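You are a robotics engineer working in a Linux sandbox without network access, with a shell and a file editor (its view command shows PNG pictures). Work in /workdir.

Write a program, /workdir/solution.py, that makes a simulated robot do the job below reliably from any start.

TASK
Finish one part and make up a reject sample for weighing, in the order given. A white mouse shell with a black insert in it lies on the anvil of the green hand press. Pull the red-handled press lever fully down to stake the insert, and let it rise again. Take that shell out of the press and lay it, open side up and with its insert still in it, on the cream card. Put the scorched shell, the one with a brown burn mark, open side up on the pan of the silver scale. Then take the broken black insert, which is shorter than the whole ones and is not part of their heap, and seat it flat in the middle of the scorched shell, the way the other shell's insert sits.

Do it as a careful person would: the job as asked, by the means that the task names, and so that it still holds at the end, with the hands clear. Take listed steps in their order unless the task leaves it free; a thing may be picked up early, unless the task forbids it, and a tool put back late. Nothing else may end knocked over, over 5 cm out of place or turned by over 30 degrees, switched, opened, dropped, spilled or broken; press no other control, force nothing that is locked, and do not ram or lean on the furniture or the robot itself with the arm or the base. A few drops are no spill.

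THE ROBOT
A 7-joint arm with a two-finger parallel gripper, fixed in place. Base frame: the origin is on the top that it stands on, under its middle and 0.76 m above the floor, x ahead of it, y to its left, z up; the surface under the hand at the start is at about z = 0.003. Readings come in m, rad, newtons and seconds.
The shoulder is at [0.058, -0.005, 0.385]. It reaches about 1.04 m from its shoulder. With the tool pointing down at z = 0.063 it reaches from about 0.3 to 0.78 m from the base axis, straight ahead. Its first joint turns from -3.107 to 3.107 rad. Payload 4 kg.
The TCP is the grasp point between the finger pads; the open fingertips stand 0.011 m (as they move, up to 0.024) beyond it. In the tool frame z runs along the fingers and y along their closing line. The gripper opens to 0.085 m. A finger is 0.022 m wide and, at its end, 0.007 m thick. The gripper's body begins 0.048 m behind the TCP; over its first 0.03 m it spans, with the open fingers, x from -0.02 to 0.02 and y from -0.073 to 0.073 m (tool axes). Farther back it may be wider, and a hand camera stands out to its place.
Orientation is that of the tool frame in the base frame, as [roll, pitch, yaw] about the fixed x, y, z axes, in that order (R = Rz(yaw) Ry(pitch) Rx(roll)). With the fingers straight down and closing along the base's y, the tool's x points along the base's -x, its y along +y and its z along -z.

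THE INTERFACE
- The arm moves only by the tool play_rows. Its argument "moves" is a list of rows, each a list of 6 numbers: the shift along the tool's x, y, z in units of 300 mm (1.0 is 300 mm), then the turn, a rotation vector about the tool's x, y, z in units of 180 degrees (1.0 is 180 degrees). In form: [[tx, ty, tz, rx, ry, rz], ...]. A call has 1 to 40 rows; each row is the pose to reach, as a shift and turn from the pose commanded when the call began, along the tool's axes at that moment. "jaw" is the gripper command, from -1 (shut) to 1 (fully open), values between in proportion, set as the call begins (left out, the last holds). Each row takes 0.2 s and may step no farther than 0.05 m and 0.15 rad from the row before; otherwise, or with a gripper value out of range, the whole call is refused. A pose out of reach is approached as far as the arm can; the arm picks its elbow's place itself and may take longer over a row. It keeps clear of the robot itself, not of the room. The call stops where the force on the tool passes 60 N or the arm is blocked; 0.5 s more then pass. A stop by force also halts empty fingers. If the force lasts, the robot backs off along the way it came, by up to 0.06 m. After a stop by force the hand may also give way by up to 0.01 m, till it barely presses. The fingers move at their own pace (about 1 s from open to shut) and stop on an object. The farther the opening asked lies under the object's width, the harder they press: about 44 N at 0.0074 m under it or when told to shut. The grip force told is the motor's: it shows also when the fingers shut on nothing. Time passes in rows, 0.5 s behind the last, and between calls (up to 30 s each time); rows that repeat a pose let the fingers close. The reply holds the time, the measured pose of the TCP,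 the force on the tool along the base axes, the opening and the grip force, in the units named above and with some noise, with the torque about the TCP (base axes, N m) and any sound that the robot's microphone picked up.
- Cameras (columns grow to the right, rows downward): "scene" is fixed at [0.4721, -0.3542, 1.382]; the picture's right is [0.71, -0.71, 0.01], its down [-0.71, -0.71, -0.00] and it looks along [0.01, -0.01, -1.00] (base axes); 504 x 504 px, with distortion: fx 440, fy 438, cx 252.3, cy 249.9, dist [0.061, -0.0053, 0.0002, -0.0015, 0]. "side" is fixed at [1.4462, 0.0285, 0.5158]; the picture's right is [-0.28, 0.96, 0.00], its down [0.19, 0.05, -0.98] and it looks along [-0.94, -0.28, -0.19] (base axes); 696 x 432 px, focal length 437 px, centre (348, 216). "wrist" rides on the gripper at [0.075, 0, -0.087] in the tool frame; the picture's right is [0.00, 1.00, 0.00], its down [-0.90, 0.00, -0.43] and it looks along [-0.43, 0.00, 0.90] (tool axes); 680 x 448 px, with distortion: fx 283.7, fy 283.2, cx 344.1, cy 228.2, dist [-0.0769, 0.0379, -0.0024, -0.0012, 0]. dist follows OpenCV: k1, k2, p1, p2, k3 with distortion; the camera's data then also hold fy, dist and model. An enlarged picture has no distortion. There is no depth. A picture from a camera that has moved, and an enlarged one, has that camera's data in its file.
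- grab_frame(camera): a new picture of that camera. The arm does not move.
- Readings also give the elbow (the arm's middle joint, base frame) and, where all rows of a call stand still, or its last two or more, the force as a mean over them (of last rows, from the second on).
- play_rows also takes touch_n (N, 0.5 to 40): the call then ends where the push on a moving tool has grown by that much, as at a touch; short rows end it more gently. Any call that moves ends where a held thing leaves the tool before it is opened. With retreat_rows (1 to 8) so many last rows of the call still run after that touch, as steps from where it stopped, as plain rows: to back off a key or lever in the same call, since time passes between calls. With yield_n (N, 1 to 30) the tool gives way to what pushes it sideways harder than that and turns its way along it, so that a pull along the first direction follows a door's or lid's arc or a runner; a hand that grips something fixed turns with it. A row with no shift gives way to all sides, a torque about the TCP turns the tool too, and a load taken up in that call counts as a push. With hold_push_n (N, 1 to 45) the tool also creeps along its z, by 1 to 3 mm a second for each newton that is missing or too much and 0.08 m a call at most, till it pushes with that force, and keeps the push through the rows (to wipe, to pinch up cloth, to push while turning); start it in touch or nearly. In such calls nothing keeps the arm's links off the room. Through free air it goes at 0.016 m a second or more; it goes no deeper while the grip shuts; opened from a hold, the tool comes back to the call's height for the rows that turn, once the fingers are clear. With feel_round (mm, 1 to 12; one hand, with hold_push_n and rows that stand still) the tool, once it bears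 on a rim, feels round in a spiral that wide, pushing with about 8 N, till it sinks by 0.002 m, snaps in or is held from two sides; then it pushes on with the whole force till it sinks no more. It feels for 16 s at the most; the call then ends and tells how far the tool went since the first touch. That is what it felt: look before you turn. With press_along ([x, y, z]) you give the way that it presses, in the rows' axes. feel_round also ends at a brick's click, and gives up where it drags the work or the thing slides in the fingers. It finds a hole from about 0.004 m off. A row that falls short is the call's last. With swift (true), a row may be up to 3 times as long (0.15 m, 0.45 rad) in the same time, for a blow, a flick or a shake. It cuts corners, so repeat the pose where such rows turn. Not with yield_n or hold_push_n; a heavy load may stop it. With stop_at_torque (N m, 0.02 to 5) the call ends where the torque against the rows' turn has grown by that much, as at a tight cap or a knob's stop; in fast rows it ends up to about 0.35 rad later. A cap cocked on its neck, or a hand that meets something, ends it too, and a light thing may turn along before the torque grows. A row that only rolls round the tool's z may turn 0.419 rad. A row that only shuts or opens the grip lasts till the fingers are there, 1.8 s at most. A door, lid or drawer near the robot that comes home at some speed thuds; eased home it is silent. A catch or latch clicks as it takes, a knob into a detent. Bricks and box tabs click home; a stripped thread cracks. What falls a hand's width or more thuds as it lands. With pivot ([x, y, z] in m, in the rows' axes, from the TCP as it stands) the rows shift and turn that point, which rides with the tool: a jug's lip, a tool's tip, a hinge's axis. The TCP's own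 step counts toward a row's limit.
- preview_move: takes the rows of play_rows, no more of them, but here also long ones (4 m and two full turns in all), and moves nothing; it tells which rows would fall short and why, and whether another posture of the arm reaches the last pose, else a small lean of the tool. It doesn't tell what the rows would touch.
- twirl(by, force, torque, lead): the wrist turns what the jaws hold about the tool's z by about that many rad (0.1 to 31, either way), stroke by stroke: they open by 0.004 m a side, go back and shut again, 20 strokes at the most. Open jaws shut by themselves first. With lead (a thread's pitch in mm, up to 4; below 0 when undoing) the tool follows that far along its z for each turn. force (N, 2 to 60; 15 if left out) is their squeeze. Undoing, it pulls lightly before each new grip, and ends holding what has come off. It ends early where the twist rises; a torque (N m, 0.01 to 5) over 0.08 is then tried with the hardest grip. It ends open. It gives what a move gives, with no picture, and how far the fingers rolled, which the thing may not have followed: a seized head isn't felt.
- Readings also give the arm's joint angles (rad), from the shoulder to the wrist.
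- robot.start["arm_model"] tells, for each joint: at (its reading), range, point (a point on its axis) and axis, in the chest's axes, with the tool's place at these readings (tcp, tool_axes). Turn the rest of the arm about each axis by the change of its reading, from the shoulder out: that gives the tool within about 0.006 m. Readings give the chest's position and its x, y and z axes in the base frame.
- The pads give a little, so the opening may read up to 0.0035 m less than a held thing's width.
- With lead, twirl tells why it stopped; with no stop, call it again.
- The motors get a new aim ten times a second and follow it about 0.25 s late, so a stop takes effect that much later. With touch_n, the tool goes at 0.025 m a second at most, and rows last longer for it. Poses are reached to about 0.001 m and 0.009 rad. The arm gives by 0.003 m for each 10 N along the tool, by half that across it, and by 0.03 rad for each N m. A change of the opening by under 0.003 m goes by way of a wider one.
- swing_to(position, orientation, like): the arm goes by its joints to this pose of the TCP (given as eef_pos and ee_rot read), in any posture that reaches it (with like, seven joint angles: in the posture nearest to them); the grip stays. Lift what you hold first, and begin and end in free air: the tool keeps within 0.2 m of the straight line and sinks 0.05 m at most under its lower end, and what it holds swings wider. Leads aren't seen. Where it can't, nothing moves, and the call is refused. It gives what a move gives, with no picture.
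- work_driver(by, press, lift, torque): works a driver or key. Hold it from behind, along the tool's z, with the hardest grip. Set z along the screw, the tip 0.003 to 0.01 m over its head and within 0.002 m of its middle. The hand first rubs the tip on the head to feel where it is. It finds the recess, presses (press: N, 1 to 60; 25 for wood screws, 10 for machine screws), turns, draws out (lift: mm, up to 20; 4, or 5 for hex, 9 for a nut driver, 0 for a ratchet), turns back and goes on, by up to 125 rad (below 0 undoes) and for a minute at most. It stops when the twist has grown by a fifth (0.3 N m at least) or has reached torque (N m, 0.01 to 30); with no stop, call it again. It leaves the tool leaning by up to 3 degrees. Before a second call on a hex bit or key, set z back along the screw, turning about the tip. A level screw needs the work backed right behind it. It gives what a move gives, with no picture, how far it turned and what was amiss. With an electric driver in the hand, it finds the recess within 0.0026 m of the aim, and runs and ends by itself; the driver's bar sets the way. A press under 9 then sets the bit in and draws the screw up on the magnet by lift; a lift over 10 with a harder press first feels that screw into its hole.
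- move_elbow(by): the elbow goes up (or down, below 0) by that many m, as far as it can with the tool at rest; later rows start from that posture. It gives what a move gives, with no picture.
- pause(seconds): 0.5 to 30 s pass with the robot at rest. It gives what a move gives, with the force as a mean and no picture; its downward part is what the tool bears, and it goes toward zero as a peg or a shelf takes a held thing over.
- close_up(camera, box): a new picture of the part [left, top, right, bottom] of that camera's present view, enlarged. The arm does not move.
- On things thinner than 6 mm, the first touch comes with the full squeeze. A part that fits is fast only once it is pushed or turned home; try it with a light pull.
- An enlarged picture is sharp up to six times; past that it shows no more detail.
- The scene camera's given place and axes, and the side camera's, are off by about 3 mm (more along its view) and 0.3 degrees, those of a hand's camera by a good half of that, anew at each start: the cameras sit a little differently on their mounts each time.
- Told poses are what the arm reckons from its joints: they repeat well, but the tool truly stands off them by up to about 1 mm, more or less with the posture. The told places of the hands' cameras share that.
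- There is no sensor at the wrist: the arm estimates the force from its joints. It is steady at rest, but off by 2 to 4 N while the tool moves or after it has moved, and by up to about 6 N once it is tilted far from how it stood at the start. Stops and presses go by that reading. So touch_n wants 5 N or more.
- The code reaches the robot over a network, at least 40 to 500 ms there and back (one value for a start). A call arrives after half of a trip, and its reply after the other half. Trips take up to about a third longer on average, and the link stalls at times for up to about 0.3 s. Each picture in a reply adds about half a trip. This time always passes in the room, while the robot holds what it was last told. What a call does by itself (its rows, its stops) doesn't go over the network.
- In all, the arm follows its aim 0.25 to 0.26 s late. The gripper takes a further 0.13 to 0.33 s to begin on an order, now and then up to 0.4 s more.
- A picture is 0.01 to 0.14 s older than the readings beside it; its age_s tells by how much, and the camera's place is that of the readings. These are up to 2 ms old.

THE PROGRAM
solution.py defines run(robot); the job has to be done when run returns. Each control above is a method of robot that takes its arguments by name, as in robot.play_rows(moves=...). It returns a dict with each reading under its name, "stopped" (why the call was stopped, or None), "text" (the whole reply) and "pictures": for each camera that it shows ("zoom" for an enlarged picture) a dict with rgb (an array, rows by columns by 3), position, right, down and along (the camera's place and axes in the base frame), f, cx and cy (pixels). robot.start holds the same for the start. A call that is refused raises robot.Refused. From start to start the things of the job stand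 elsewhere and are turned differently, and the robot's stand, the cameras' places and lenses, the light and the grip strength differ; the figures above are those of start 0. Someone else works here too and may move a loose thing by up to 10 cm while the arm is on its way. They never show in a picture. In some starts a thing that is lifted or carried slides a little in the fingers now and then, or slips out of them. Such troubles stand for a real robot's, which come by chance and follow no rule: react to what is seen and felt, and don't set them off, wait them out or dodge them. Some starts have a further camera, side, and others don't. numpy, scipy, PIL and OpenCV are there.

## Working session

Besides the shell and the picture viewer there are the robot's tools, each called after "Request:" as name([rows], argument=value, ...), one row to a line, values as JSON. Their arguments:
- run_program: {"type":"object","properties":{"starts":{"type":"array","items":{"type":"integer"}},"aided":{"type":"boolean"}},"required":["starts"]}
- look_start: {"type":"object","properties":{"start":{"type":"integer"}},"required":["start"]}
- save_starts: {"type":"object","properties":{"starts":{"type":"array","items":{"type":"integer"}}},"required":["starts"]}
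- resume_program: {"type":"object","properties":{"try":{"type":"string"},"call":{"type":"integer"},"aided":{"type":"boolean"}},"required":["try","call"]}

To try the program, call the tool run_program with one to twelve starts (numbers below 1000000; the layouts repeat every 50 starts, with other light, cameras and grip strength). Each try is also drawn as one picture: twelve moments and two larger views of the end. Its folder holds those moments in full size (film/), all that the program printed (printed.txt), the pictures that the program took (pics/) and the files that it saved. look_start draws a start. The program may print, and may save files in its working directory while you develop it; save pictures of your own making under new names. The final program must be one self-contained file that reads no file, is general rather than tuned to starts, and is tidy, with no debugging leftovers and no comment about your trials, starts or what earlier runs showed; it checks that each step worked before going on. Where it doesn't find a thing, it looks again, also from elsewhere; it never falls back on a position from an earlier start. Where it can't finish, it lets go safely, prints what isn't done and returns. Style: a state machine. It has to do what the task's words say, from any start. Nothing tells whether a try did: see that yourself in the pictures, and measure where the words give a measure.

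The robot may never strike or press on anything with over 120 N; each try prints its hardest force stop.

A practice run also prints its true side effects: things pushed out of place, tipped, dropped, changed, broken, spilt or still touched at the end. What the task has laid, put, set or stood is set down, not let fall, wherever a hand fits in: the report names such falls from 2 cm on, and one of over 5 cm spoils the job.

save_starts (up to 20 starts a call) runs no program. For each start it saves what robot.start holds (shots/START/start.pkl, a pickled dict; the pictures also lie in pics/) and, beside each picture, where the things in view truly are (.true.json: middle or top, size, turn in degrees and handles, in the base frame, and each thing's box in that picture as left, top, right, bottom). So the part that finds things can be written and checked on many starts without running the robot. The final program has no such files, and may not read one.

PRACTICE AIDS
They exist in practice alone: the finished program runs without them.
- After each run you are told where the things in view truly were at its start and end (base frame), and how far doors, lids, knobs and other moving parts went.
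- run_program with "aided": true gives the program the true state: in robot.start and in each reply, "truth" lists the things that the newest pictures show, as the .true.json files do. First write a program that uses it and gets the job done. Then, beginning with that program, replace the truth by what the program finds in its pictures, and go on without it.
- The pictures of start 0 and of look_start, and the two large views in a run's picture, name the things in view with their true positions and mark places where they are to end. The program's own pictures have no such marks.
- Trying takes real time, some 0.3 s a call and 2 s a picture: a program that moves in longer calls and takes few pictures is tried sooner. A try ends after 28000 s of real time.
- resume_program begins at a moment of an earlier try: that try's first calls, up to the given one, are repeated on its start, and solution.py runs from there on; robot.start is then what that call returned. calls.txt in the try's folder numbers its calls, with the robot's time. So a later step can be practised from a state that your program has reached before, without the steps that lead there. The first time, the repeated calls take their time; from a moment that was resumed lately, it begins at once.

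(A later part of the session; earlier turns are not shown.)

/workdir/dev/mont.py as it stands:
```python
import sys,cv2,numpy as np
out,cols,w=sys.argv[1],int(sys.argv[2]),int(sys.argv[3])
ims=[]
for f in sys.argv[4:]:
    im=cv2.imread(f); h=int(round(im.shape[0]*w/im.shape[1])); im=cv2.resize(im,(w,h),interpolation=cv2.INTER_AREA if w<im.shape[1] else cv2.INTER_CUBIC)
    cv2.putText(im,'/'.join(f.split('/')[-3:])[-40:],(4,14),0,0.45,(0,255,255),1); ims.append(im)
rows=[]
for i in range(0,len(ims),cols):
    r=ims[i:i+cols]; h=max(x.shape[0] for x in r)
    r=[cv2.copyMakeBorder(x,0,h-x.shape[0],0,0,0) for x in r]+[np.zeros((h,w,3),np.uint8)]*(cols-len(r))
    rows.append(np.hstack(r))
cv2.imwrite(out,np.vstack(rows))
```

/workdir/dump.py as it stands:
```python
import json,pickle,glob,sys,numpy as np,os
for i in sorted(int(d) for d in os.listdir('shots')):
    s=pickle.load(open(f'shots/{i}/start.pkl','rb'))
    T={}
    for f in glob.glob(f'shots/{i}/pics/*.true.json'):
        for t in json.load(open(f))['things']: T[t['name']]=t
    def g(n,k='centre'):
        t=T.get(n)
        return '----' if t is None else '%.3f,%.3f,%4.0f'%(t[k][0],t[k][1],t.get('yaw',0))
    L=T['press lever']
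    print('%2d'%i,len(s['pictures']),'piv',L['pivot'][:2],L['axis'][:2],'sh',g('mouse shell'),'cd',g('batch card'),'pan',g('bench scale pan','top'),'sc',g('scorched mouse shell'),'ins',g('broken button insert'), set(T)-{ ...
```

```bash
cd /workdir; python3 dump.py; cat dev/e3.py dev/e4.py dev/e5.py dev/e6.py; ls runs/00*; ls pics
```

```text
 0 3 piv [0.621, -0.604] [0.86, -0.51] sh 0.537,-0.595, -49 cd 0.354,-0.452, -45 pan 0.494,-0.298, -45 sc 0.609,-0.157, -81 ins 0.554,0.066, -88 
 1 3 piv [0.621, -0.604] [0.86, -0.51] sh 0.537,-0.595, -49 cd 0.354,-0.452, -45 pan 0.494,-0.298, -45 sc 0.619,-0.157, 170 ins 0.581,-0.012,  77 
 2 3 piv [0.621, -0.604] [0.86, -0.51] sh 0.537,-0.595, -49 cd 0.354,-0.452, -45 pan 0.494,-0.298, -45 sc 0.612,-0.132, -63 ins 0.480,-0.092, 130 
 3 3 piv [0.656, -0.64] [0.86, -0.51] sh 0.572,-0.630, -49 cd 0.389,-0.488, -45 pan 0.529,-0.334, -45 sc 0.658,-0.244, 143 ins 0.624,-0.072, -60 
 4 3 piv [0.585, -0.569] [0.86, -0.52] sh 0.501,-0.560, -49 cd 0.302,-0.400, 141 pan 0.458,-0.263, -45 sc 0.572,-0.107,-109 ins 0.520,0.009,-162 
 5 3 piv [0.585, -0.569] [0.86, -0.51] sh 0.501,-0.559, -49 cd 0.318,-0.417, -45 pan 0.458,-0.263, -45 sc 0.594,-0.141, -45 ins 0.528,-0.043,  20 
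 6 3 piv [0.621, -0.604] [0.86, -0.51] sh 0.537,-0.595, -49 cd 0.354,-0.452, -45 pan 0.494,-0.298, -45 sc 0.602,-0.088, -18 ins 0.491,0.105, -43 
 7 3 piv [0.621, -0.604] [0.86, -0.51] sh 0.537,-0.595, -49 cd 0.354,-0.452, -45 pan 0.494,-0.298, -45 sc 0.603,-0.162, 158 ins 0.516,-0.081, 147 
 8 3 piv [0.656, -0.64] [0.86, -0.51] sh 0.572,-0.630, -49 cd 0.389,-0.488, -45 pan 0.529,-0.334, -45 sc 0.665,-0.212, -45 ins 0.561,-0.130,  86 
 9 3 piv [0.656, -0.64] [0.86, -0.51] sh 0.572,-0.630, -49 cd 0.389,-0.488, -45 pan 0.529,-0.334, -45 sc 0.609,-0.193, -43 ins 0.637,-0.107, -99 
10 3 piv [0.62, -0.605] [0.86, -0.52] sh 0.536,-0.595, -49 cd 0.354,-0.453, -45 pan 0.494,-0.298, -45 sc 0.580,-0.099,-131 ins 0.498,-0.066,-141 
11 3 piv [0.675, 0.691] [0.52, 0.86] sh 0.666,0.607,  41 cd 0.511,0.423,  56 pan 0.369,0.564,  45 sc 0.222,0.682, -81 ins 0.148,0.552,   6 
12 3 piv [0.656, -0.64] [0.86, -0.51] sh 0.572,-0.630, -49 cd 0.367,-0.453, 132 pan 0.529,-0.334, -45 sc 0.656,-0.235, 144 ins 0.585,0.038,-127 
13 3 piv [0.621, -0.604] [0.86, -0.51] sh 0.537,-0.595, -49 cd 0.354,-0.452, -45 pan 0.494,-0.298, -45 sc 0.598,-0.043, -69 ins 0.538,0.063, -97 
14 3 piv [0.585, -0.569] [0.86, -0.52] sh 0.501,-0.560, -49 cd 0.324,-0.400, -52 pan 0.458,-0.263, -45 sc 0.567,-0.059,  96 ins 0.439,0.167, -44 
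15 3 piv [0.656, -0.64] [0.86, -0.51] sh 0.572,-0.630, -49 cd 0.389,-0.488, -45 pan 0.529,-0.334, -45 sc 0.625,-0.188,-139 ins 0.586,-0.070, -73 
16 3 piv [0.62, -0.605] [0.86, -0.52] sh 0.536,-0.595, -49 cd 0.330,-0.426, -32 pan 0.494,-0.298, -45 sc 0.612,-0.163,  96 ins 0.508,-0.086,  20 
17 3 piv [0.621, -0.604] [0.86, -0.51] sh 0.537,-0.595, -49 cd 0.354,-0.452, -45 pan 0.494,-0.298, -45 sc 0.622,-0.137,-142 ins 0.528,-0.070, 164 
18 3 piv [0.621, -0.604] [0.86, -0.51] sh 0.537,-0.595, -49 cd 0.354,-0.452, -45 pan 0.494,-0.298, -45 sc 0.578,-0.075,-105 ins 0.545,0.073, 115 
19 3 piv [0.62, -0.605] [0.86, -0.52] sh 0.536,-0.595, -49 cd 0.315,-0.428, -46 pan 0.494,-0.298, -45 sc 0.623,-0.203, -43 ins 0.584,-0.046,-170 
20 3 piv [0.656, -0.64] [0.86, -0.52] sh 0.572,-0.630, -49 cd 0.389,-0.488, -45 pan 0.529,-0.334, -45 sc 0.665,-0.212, -45 ins 0.591,-0.142, -57 
21 3 piv [0.585, -0.569] [0.86, -0.51] sh 0.501,-0.559, -49 cd 0.318,-0.417, -45 pan 0.458,-0.263, -45 sc 0.576,-0.103,  33 ins 0.439,-0.062, -93 
22 3 piv [0.62, -0.605] [0.86, -0.52] sh 0.536,-0.595, -49 cd 0.354,-0.453, -45 pan 0.494,-0.298, -45 sc 0.594,-0.127,  64 ins 0.520,-0.035,  19 
23 3 piv [0.62, -0.605] [0.86, -0.52] sh 0.536,-0.595, -49 cd 0.354,-0.453, -45 pan 0.494,-0.298, -45 sc 0.633,-0.200, -66 ins 0.571,-0.093,-160 
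24 3 piv [0.585, -0.569] [0.86, -0.51] sh 0.501,-0.559, -49 cd 0.328,-0.404, -42 pan 0.458,-0.263, -45 sc 0.578,-0.100,   1 ins 0.512,-0.002, -64 
25 3 piv [0.621, -0.604] [0.86, -0.51] sh 0.537,-0.595, -49 cd 0.360,-0.443, -55 pan 0.494,-0.298, -45 sc 0.590,-0.024,  44 ins 0.463,-0.083, 114 
26 3 piv [0.585, -0.569] [0.86, -0.51] sh 0.501,-0.559, -49 cd 0.307,-0.376, -52 pan 0.458,-0.263, -45 sc 0.550,-0.092, 178 ins 0.487,-0.016,-165 
27 3 piv [0.585, -0.569] [0.86, -0.51] sh 0.501,-0.559, -49 cd 0.318,-0.417, -45 pan 0.458,-0.263, -45 sc 0.559,-0.116, 162 ins 0.530,0.017,-153 
28 3 piv [0.621, -0.604] [0.86, -0.51] sh 0.537,-0.595, -49 cd 0.354,-0.452, -45 pan 0.494,-0.298, -45 sc 0.550,-0.073,  44 ins 0.507,-0.029,-155 
29 3 piv [0.656, -0.64] [0.86, -0.52] sh 0.572,-0.630, -49 cd 0.376,-0.468, 129 pan 0.529,-0.334, -45 sc 0.645,-0.205,  37 ins 0.540,-0.137, 136 
30 3 piv [0.585, -0.569] [0.86, -0.51] sh 0.501,-0.559, -49 cd 0.270,-0.380, 135 pan 0.458,-0.263, -45 sc 0.561,-0.143, -45 ins 0.457,-0.028,  44 
31 3 piv [0.656, -0.64] [0.86, -0.51] sh 0.572,-0.630, -49 cd 0.389,-0.488, -45 pan 0.529,-0.334, -45 sc 0.665,-0.212, -45 ins 0.562,-0.144, -28 
32 3 piv [0.621, -0.604] [0.86, -0.51] sh 0.537,-0.595, -49 cd 0.340,-0.437, -32 pan 0.494,-0.298, -45 sc 0.607,-0.135, 121 ins 0.484,0.106, -45 
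33 3 piv [0.621, -0.604] [0.86, -0.51] sh 0.537,-0.595, -49 cd 0.354,-0.452, -45 pan 0.494,-0.298, -45 sc 0.629,-0.161, 160 ins 0.558,-0.039, -53 
34 3 piv [0.621, -0.604] [0.86, -0.51] sh 0.537,-0.595, -49 cd 0.354,-0.452, -45 pan 0.494,-0.298, -45 sc 0.584,-0.137, -63 ins 0.500,0.100, -82 
35 3 piv [0.585, -0.569] [0.86, -0.51] sh 0.501,-0.559, -49 cd 0.318,-0.417, -45 pan 0.458,-0.263, -45 sc 0.576,-0.104,-103 ins 0.511,0.104, 176 
36 3 piv [0.656, -0.64] [0.86, -0.51] sh 0.572,-0.630, -49 cd 0.389,-0.488, -45 pan 0.529,-0.334, -45 sc 0.665,-0.212, -45 ins 0.549,-0.135,  92 
37 3 piv [0.621, -0.604] [0.86, -0.51] sh 0.537,-0.595, -49 cd 0.368,-0.438, 140 pan 0.494,-0.298, -45 sc 0.617,-0.119, 102 ins 0.550,-0.017, 109 
38 3 piv [0.621, -0.604] [0.86, -0.51] sh 0.537,-0.595, -49 cd 0.354,-0.452, -45 pan 0.494,-0.298, -45 sc 0.629,-0.177, -45 ins 0.596,-0.058, -22 
39 3 piv [0.621, -0.604] [0.86, -0.51] sh 0.537,-0.595, -49 cd 0.354,-0.452, -45 pan 0.494,-0.298, -45 sc 0.578,-0.035,  34 ins 0.547,0.058, -68 
def run(robot):
    a=A(robot); T=a.truth
    tr(a,[],'side'); tr(a,[])
    sh=np.array(T['mouse shell']['centre']); sy=np.radians(T['mouse shell']['yaw']); sh[2]=0.115
    card=np.array(T['batch card']['centre']); cy=np.radians(T['batch card']['yaw'])
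    def pinch(c,yaw,depth=0.016,pitch=55):
        R=toolR(yaw+np.radians(50),np.radians(pitch),np.pi/2)
        rim=c+hv(yaw)*-0.0495+hv(yaw+np.pi/2)*-0.0232+[0,0,0.0245]
        return rim+R[:,2]*(depth-tip(0)),R
    p,R=pinch(sh,sy)
    a.up(robot.swing_to(position=list(p-R[:,2]*0.12),orientation=eul(R),like=[-1.5,1.0,0,1.6,-1.2,0.8,1.2])); a.show()
    a.go(p-R[:,2]*0.04,R,jaw=jaw(0.022)); a.go(p-R[:,2]*0.04,R); a.show()
    a.zoom('wrist',sh+[0,0,0.02],0.16,'w0')
    a.go(p,R,touch_n=6,step=0.01); a.show(); print(p)
    a.zoom('wrist',sh+[0,0,0.02],0.16,'w1'); a.zoom('side',sh+[0,0,0.03],0.3,'s1')
    a.go(p,R,jaw=-1,hold=5); a.show()
    tr(a,['mouse shell','button insert'],'wrist')
    a.zoom('wrist',sh+[0,0,0.02],0.16,'w2'); a.zoom('side',sh+[0,0,0.03],0.3,'s2')
    a.go(p+[0,0,0.004],R); a.show(); tr(a,['mouse shell','button insert'],'wrist')
    out=-hv(sy)*0.10
    a.go(p+[0,0,0.004]+out,R,step=0.01); a.show(); tr(a,['mouse shell','button insert'],'wrist')
    a.zoom('wrist',sh+out+[0,0,0.02],0.16,'w3'); a.zoom('side',sh+out+[0,0,0.03],0.3,'s3')
    card[2]=0.004
    p2,R2=pinch(card,cy)
    a.go(p2+[0,0,0.115],R2,step=0.02); a.go(p2+[0,0,0.015],R2,step=0.02); a.show()
    rep=a.go(p2+[0,0,-0.006],R2,step=0.002,touch_n=5); a.show(); print(p2,rep['text'])
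    tr(a,['mouse shell','button insert'],'wrist')
    a.zoom('side',card,0.25,'s4')
    a.go(a.p+[0,0,0.001],R2,jaw=jaw(0.012),hold=4); a.show()
    tr(a,['mouse shell','button insert'],'wrist')
    a.zoom('wrist',card,0.16,'w5')
    a.go(a.p-R2[:,2]*0.06,R2,step=0.01); a.show()
    tr(a,['mouse shell','button insert'],'wrist')
    a.zoom('wrist',card,0.16,'w6')
def run(robot):
    a=A(robot); T=a.truth; K=Kin(robot.start)
    sh=np.array(T['mouse shell']['centre']); sy=np.radians(T['mouse shell']['yaw']); sh[2]=0.115
    card=np.array(T['batch card']['centre']); cy=np.radians(T['batch card']['yaw']); card[2]=0.004
    sc=np.array(T['scorched mouse shell']['centre']); scy=np.radians(T['scorched mouse shell']['yaw']); sc[2]=0
    pan=np.array(T['bench scale pan']['top']); ins=np.array(T['broken button insert']['centre']); iy=np.radians(T['broken button insert']['yaw'])
    G=((-.0505,-.0222,.0245),53,65,20)
    p,R=pinch(sh,sy,*G)
    swing(a,K,p-R[:,2]*0.14,R)
    a.go(p-R[:,2]*0.04,R,jaw=jaw(0.018)); a.go(p-R[:,2]*0.04,R); a.show()
    a.go(p,R,touch_n=6,step=0.01); a.show()
    a.go(p,R,jaw=-1,hold=5); a.show(); near(a,'mouse shell',sh)
    a.zoom('wrist',sh+[0,0,0.02],0.16,'w2'); a.zoom('side',sh+[0,0,0.03],0.3,'s2')
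    a.go(p+[0,0,0.003],R); a.show()
    out=-hv(sy)*0.10
    a.go(p+[0,0,0.003]+out,R,step=0.01); a.show(); near(a,'mouse shell',sh)
    p2,R2=pinch(card,cy,*G)
    a.go(p2+[0,0,0.115],R2,step=0.02); a.go(p2+[0,0,0.015],R2,step=0.02); a.show()
    rep=a.go(p2+[0,0,-0.006],R2,step=0.002,touch_n=5); a.show(); print(p2); near(a,'mouse shell',card)
    a.go(a.p+[0,0,0.001],R2,jaw=jaw(0.012),hold=4); a.show()
    a.go(a.p-R2[:,2]*0.06,R2,step=0.01); a.show(); near(a,'mouse shell',card)
    a.go(a.p+[0,0,0.15])
    for nm,G in (('rear diag',((-.0495,-.0232,.0245),53,65,0)),('front diag',((.0525,-.0232,.024),136,62,0)),('side',((-.008,-.0375,.025),83,72,0))):
        p,R=pinch(sc,scy,*G)
        swing(a,K,p-R[:,2]*0.14,R)
        a.go(p-R[:,2]*0.04,R,jaw=jaw(0.018)); a.go(p-R[:,2]*0.04,R); a.show(nm)
        a.go(p,R,touch_n=6,step=0.01); a.show()
        a.go(p,R,jaw=-1,hold=5); a.show(); near(a,'scorched mouse shell',sc)
        a.go(p+[0,0,0.015],R); a.show(); near(a,'scorched mouse shell',sc); print(sc,np.degrees(scy))
        a.zoom('wrist',sc+[0,0,0.03],0.16,'w_'+nm[:4])
        a.go(p+[0,0,-0.006],R,step=0.002,touch_n=5); a.show()
        a.go(a.p+[0,0,0.001],R,jaw=jaw(0.012),hold=4)
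        a.go(a.p-R[:,2]*0.14,R); t=near(a,'scorched mouse shell',sc)
        sc=np.array(t['centre']); scy=np.radians(t['yaw']); sc[2]=0
    # insert
    R=toolR(iy,np.pi/2)
    if R[:,0]@unit(ins*[1,1,0])<0: R=toolR(iy+np.pi,np.pi/2)
    swing(a,K,ins+[0,0,0.15],R)
    p=ins*[1,1,0]+[0,0,tip(0.04)]
    a.go(p+[0,0,0.012],R,jaw=jaw(0.04)); a.go(p+[0,0,0.012],R)
    a.go(p-[0,0,0.005],R,step=0.002,touch_n=5); a.show(); print(p)
    a.go(a.p+[0,0,0.003],R); a.show()
    a.go(a.p,R,jaw=jaw(0.02),hold=5); a.show(); near(a,'broken button insert',ins)
    z0=a.p[2]
    a.go(a.p+[0,0,0.06],R); a.show(); near(a,'broken button insert',ins)
    a.zoom('wrist',a.p-[0,0,0.022],0.07,'w_ins')
    R2=Rot.from_rotvec([0,0,(scy-iy+np.pi)%(2*np.pi)-np.pi]).as_matrix()@R
    a.go([sc[0],sc[1],z0+0.06],R2,step=0.02); a.go([sc[0],sc[1],z0+0.015],R2); a.show(); near(a,'broken button insert',ins)
    a.zoom('wrist',sc,0.12,'w_ins2')
    a.go([sc[0],sc[1],z0-0.003],R2,step=0.002,touch_n=5); a.show(); near(a,'broken button insert',ins); near(a,'scorched mouse shell',sc)
    a.go(a.p+[0,0,0.001],R2,jaw=jaw(a.last['opening']+0.006),hold=4); a.show(); near(a,'broken button insert',ins); near(a,'scorched mouse shell',sc)
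    a.go(a.p+[0,0,0.05],R2,step=0.01); a.show(); near(a,'broken button insert',ins); near(a,'scorched mouse shell',sc)
    a.go(a.p+[0,0,0.02]-R2[:,0]*0.05,R2,jaw=1,hold=3)
    a.zoom('wrist',sc,0.12,'w_ins3')
def run(robot):
    a=A(robot); T=a.truth; K=Kin(robot.start)
    sc=np.array(T['scorched mouse shell']['centre']); scy=np.radians(T['scorched mouse shell']['yaw']); sc[2]=0
    ins=np.array(T['broken button insert']['centre']); iy=np.radians(T['broken button insert']['yaw'])
    R=toolR(iy,np.pi/2)
    if R[:,0]@unit(ins*[1,1,0])<0: R=toolR(iy+np.pi,np.pi/2)
    swing(a,K,ins+[0,0,0.15],R)
    for gap in (0.0012,0.0005,-0.0003):
        p=ins*[1,1,0]+[0,0,tip(0.038)]
        a.go(p+[0,0,0.012],R,jaw=jaw(0.038)); a.go(p+[0,0,0.012],R)
        a.go(p-[0,0,0.005],R,step=0.002,touch_n=5); a.show('touch')
        z=a.p[2]+tip(0.028)-tip(0.038)+gap
        a.go([*p[:2],z],R); a.show(gap)
        a.go(a.p,R,jaw=jaw(0.02),hold=5); a.show('shut'); near(a,'broken button insert',ins)
        a.zoom('side',ins,0.13,'s_%d'%(gap*1e4))
        z0=a.p[2]
        a.go(a.p+[0,0,0.02],R); a.show('up'); near(a,'broken button insert',ins)
        a.zoom('wrist',a.p-[0,0,0.022],0.07,'w_%d'%(gap*1e4))
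        if gap<0: break
        a.go([*p[:2],z0],R,step=0.005); a.go(a.p,R,jaw=jaw(0.038),hold=3); a.go(a.p+[0,0,0.02],R)
        t=near(a,'broken button insert',ins); ins=np.array(t['centre'])
    a.go(a.p+[0,0,0.05],R)
    R2=Rot.from_rotvec([0,0,(scy-iy+np.pi)%(2*np.pi)-np.pi]).as_matrix()@R
    a.go([sc[0],sc[1],z0+0.06],R2,step=0.02); a.go([sc[0],sc[1],z0+0.015],R2); a.show(); near(a,'broken button insert',ins)
    a.zoom('wrist',sc,0.12,'w_ins2')
    a.go([sc[0],sc[1],z0-0.003],R2,step=0.002,touch_n=5); a.show(); near(a,'broken button insert',ins); near(a,'scorched mouse shell',sc)
    a.zoom('wrist',sc,0.09,'w_ins2b')
    a.go(a.p+[0,0,0.001],R2,jaw=jaw(a.last['opening']+0.005),hold=4); a.show(); near(a,'broken button insert',ins); near(a,'scorched mouse shell',sc)
    a.go(a.p+[0,0,0.05],R2,step=0.01); a.show(); near(a,'broken button insert',ins); near(a,'scorched mouse shell',sc)
    a.go(a.p+[0,0,0.02]-R2[:,0]*0.05,R2,jaw=1,hold=3)
    a.zoom('wrist',sc,0.12,'w_ins3')
def run(robot):
    a=A(robot); T=a.truth; K=Kin(robot.start)
    sc=np.array(T['scorched mouse shell']['centre']); scy=np.radians(T['scorched mouse shell']['yaw']); sc[2]=0
    ins=np.array(T['broken button insert']['centre']); iy=np.radians(T['broken button insert']['yaw'])
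    sh=np.array(T['mouse shell']['centre']); sy=np.radians(T['mouse shell']['yaw']); sh[2]=0.115
    def view(X,R,d,size,name):
        al=R@unit([-0.4309,0,0.9024]); p=X-al*d-R@[0.075,0,-0.087]
        a.go(p,R); a.go(p,R); a.zoom('wrist',X,size,name)
    R=toolR(sy,np.radians(30)); swing(a,K,sh-R[:,2]*0.2,R)
    view(sh+[0,0,0.004],R,0.23,0.06,'good')
    a.go(a.p+[0,0,0.1])
    X=sc+hv(scy+np.pi/2)*0.005+[0,0,0.004]
    R=toolR(scy+np.pi/2,np.radians(64.5)); swing(a,K,sc+[0,0,0.15],R)
    view(X,R,0.16,0.042,'pin_top'); view(sc+[0,0,.015],R,0.19,0.15,'sh_top')
    for k,(y,pt) in enumerate(((90,30),(20,35),(160,35),(90,95),(180,90),(0,90))):
        R=toolR(scy+np.radians(y),np.radians(pt))
        a.go(a.p+[0,0,0.05]); swing(a,K,sc+[0,0,0.15],R)
        view(X,R,0.17,0.045,'pin_%d'%k); view(sc+[0,0,.015],R,0.2,0.15,'sh_%d'%k)
    for k,(y,pt) in enumerate(((90,64.5),(90,30),(20,35),(180,90),(0,90))):
        R=toolR(iy+np.radians(y),np.radians(pt))
        a.go(a.p+[0,0,0.05]); swing(a,K,ins+[0,0,0.15],R)
        view(ins,R,0.16,0.045,'ins_%d'%k)
runs/003_start0:
calls.txt
film
film.png
pics
printed.txt
scene_press.pkl
scene_press.png
scene_sc.pkl
scene_sc.png
side_press.pkl
side_press.png
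side_shell.pkl
side_shell.png
solution.py
w_ins.pkl
w_ins.png
w_ins2.pkl
w_ins2.png
w_press.pkl
w_press.png
w_sc.pkl
w_sc.png
w_sc2.pkl
w_sc2.png
w_sc3.pkl
w_sc3.png
w_shell.pkl
w_shell.png
w_shell2.pkl
w_shell2.png

runs/004_start0:
calls.txt
film
film.png
pics
printed.txt
scene_down.pkl
scene_down.png
side_100.pkl
side_100.png
side_110.pkl
side_110.png
side_60.pkl
side_60.png
side_after.pkl
side_after.png
solution.py
w_down.pkl
w_down.png
w_handle.pkl
w_handle.png
w_handle2.pkl
w_handle2.png

runs/005_start0:
calls.txt
film
film.png
pics
printed.txt
s1.pkl
s1.png
s2.pkl
s2.png
s3.pkl
s3.png
s4.pkl
s4.png
solution.py
w0.pkl
w0.png
w1.pkl
w1.png
w2.pkl
w2.png
w3.pkl
w3.png
w5.pkl
w5.png
w6.pkl
w6.png

runs/006_start0:
calls.txt
film
film.png
pics
printed.txt
s2.pkl
s2.png
solution.py
w2.pkl
w2.png
w_fron.pkl
w_fron.png
w_ins.pkl
w_ins.png
w_ins2.pkl
w_ins2.png
w_ins3.pkl
w_ins3.png
w_rear.pkl
w_rear.png
w_side.pkl
w_side.png

runs/007_start0:
calls.txt
film
film.png
pics
printed.txt
s_-2.pkl
s_-2.png
s_11.pkl
s_11.png
s_5.pkl
s_5.png
solution.py
w_-2.pkl
w_-2.png
w_11.pkl
w_11.png
w_5.pkl
w_5.png
w_ins2.pkl
w_ins2.png
w_ins2b.pkl
w_ins2b.png
w_ins3.pkl
w_ins3.png

runs/008_start0:
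calls.txt
film
film.png
good.pkl
good.png
ins_0.pkl
ins_0.png
ins_1.pkl
ins_1.png
ins_2.pkl
ins_2.png
ins_3.pkl
ins_3.png
ins_4.pkl
ins_4.png
pics
pin_0.pkl
pin_0.png
pin_1.pkl
pin_1.png
pin_2.pkl
pin_2.png
pin_3.pkl
pin_3.png
pin_4.pkl
pin_4.png
pin_5.pkl
pin_5.png
pin_top.pkl
pin_top.png
printed.txt
sh_0.pkl
sh_0.png
sh_1.pkl
sh_1.png
sh_2.pkl
sh_2.png
sh_3.pkl
sh_3.png
sh_4.pkl
sh_4.png
sh_5.pkl
sh_5.png
sh_top.pkl
sh_top.png
solution.py

runs/009_start0:
calls.txt
film
film.png
pics
printed.txt
solution.py
t00.pkl
t00.png
t01.pkl
t01.png
t02.pkl
t02.png
t03.pkl
t03.png
t04.pkl
t04.png
t05.pkl
t05.png
t06.pkl
t06.png
t07.pkl
t07.png
t08.pkl
t08.png
t09.pkl
t09.png
t10.pkl
t10.png
t11.pkl
t11.png
t12.pkl
t12.png
t13.pkl
t13.png
t14.pkl
t14.png
w_hand.pkl
w_hand.png
w_hover.pkl
w_hover.png
```

```bash
cd /workdir; python3 dev/mont.py /tmp/m.png 4 480 shots/{0,1,2,3,4,5,6,7,8,9,10,11}/pics/000_scene.png
```

```text
(no output)
```

View /tmp/m.png

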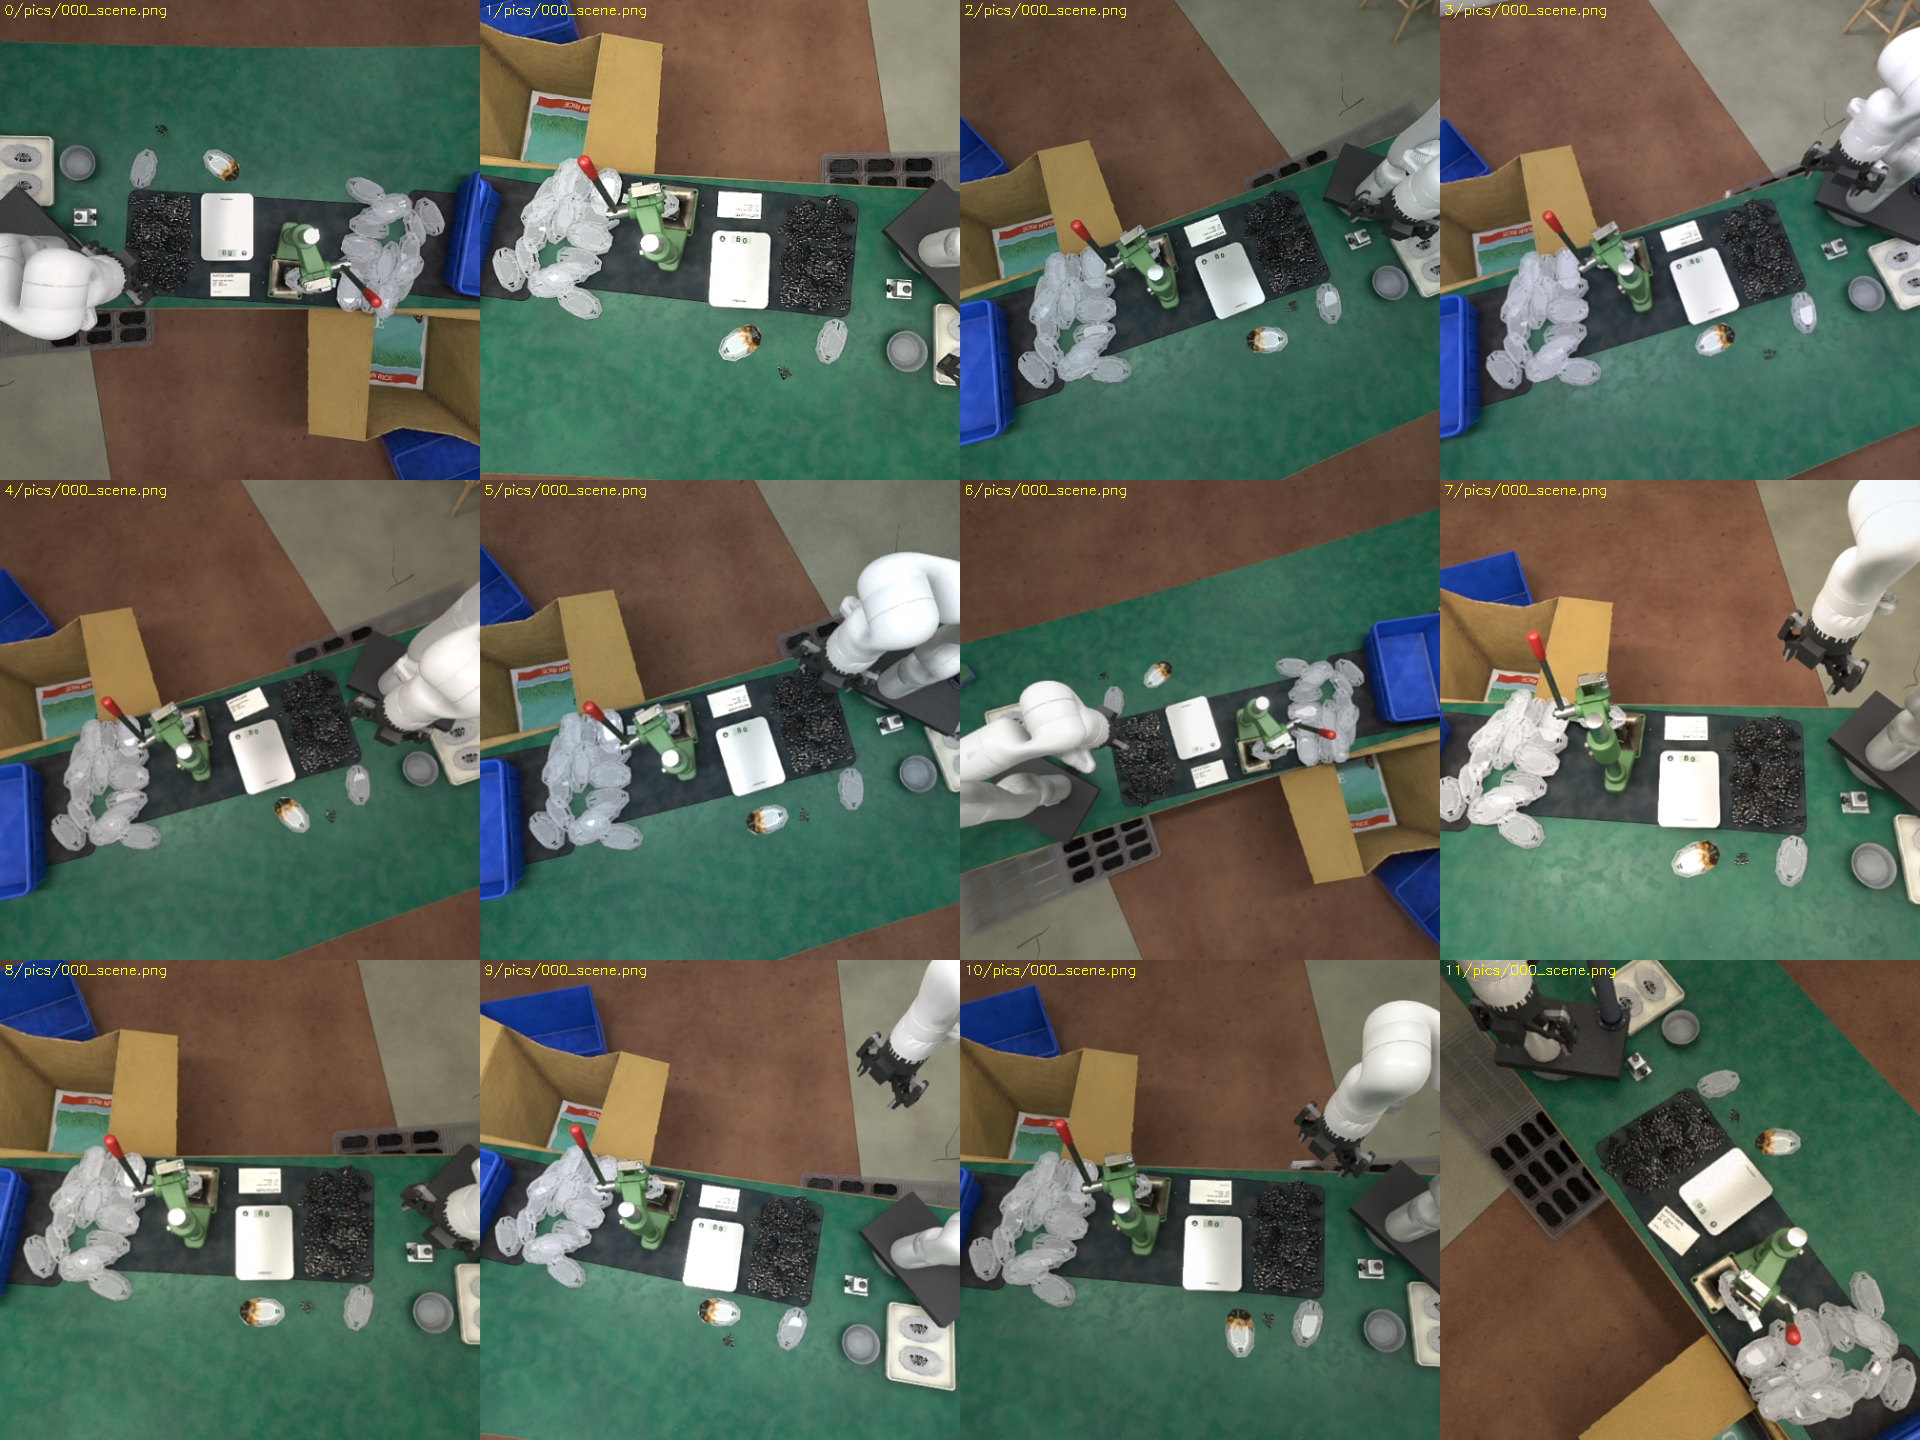

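```bash
cd /workdir; python3 dev/mont.py /tmp/m.png 3 660 runs/008_start0/{sh_top,sh_3,sh_5,pin_top,pin_5,good,ins_0,ins_4}.png runs/009_start0/w_hand.png
```

```text
(no output)
```

View /tmp/m.png

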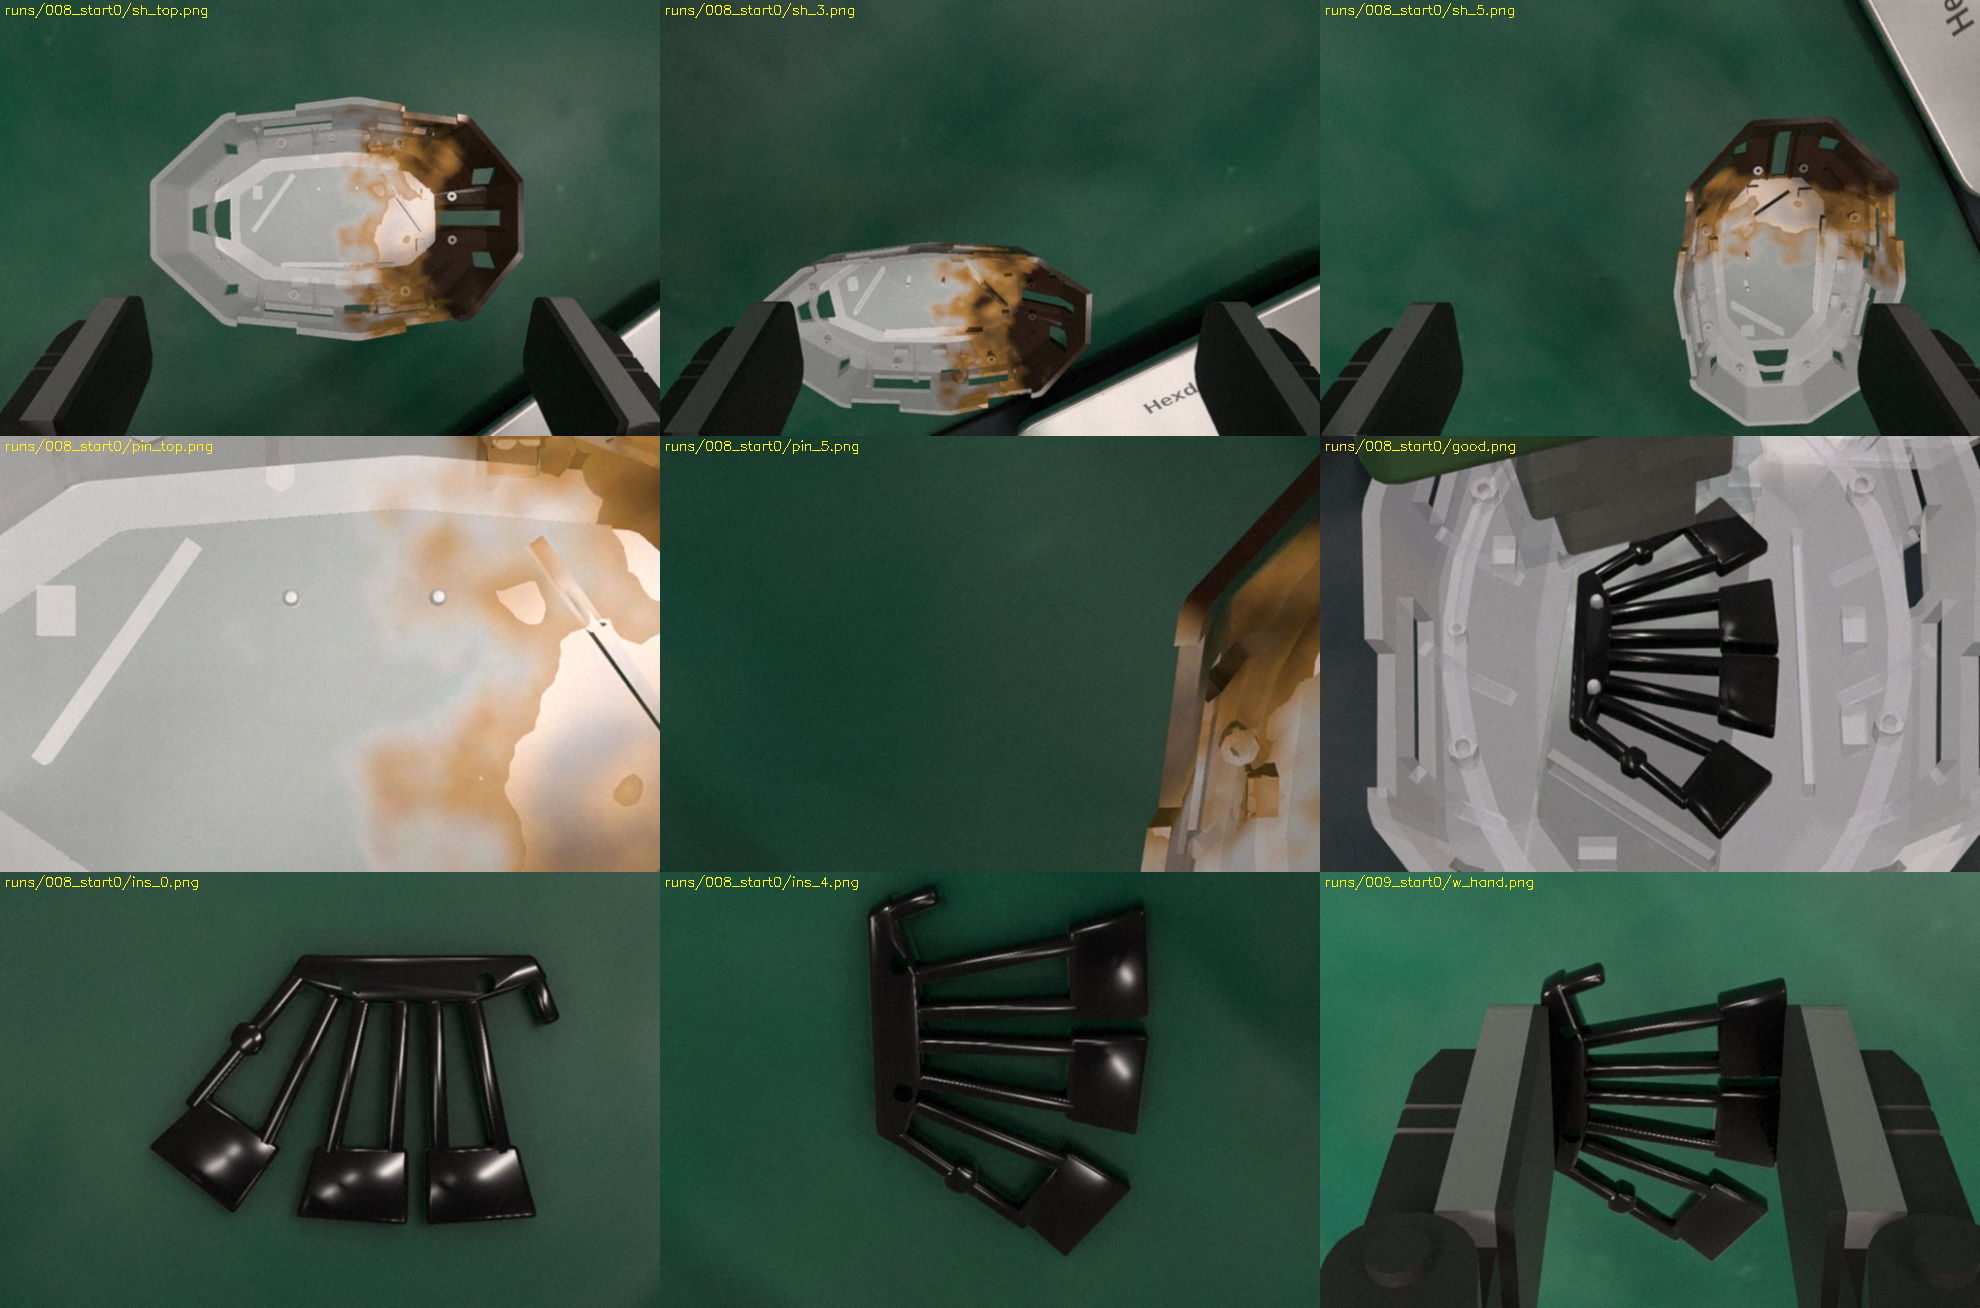

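```bash
cd /workdir; python3 dev/mont.py /tmp/m.png 3 660 shots/11/pics/000_side.png shots/11/pics/000_wrist.png shots/11/pics/000_scene.png runs/003_start0/{scene_press,w_press,w_shell,w_shell2}.png runs/005_start0/{w0,w6}.png
```

```text
(no output)
```

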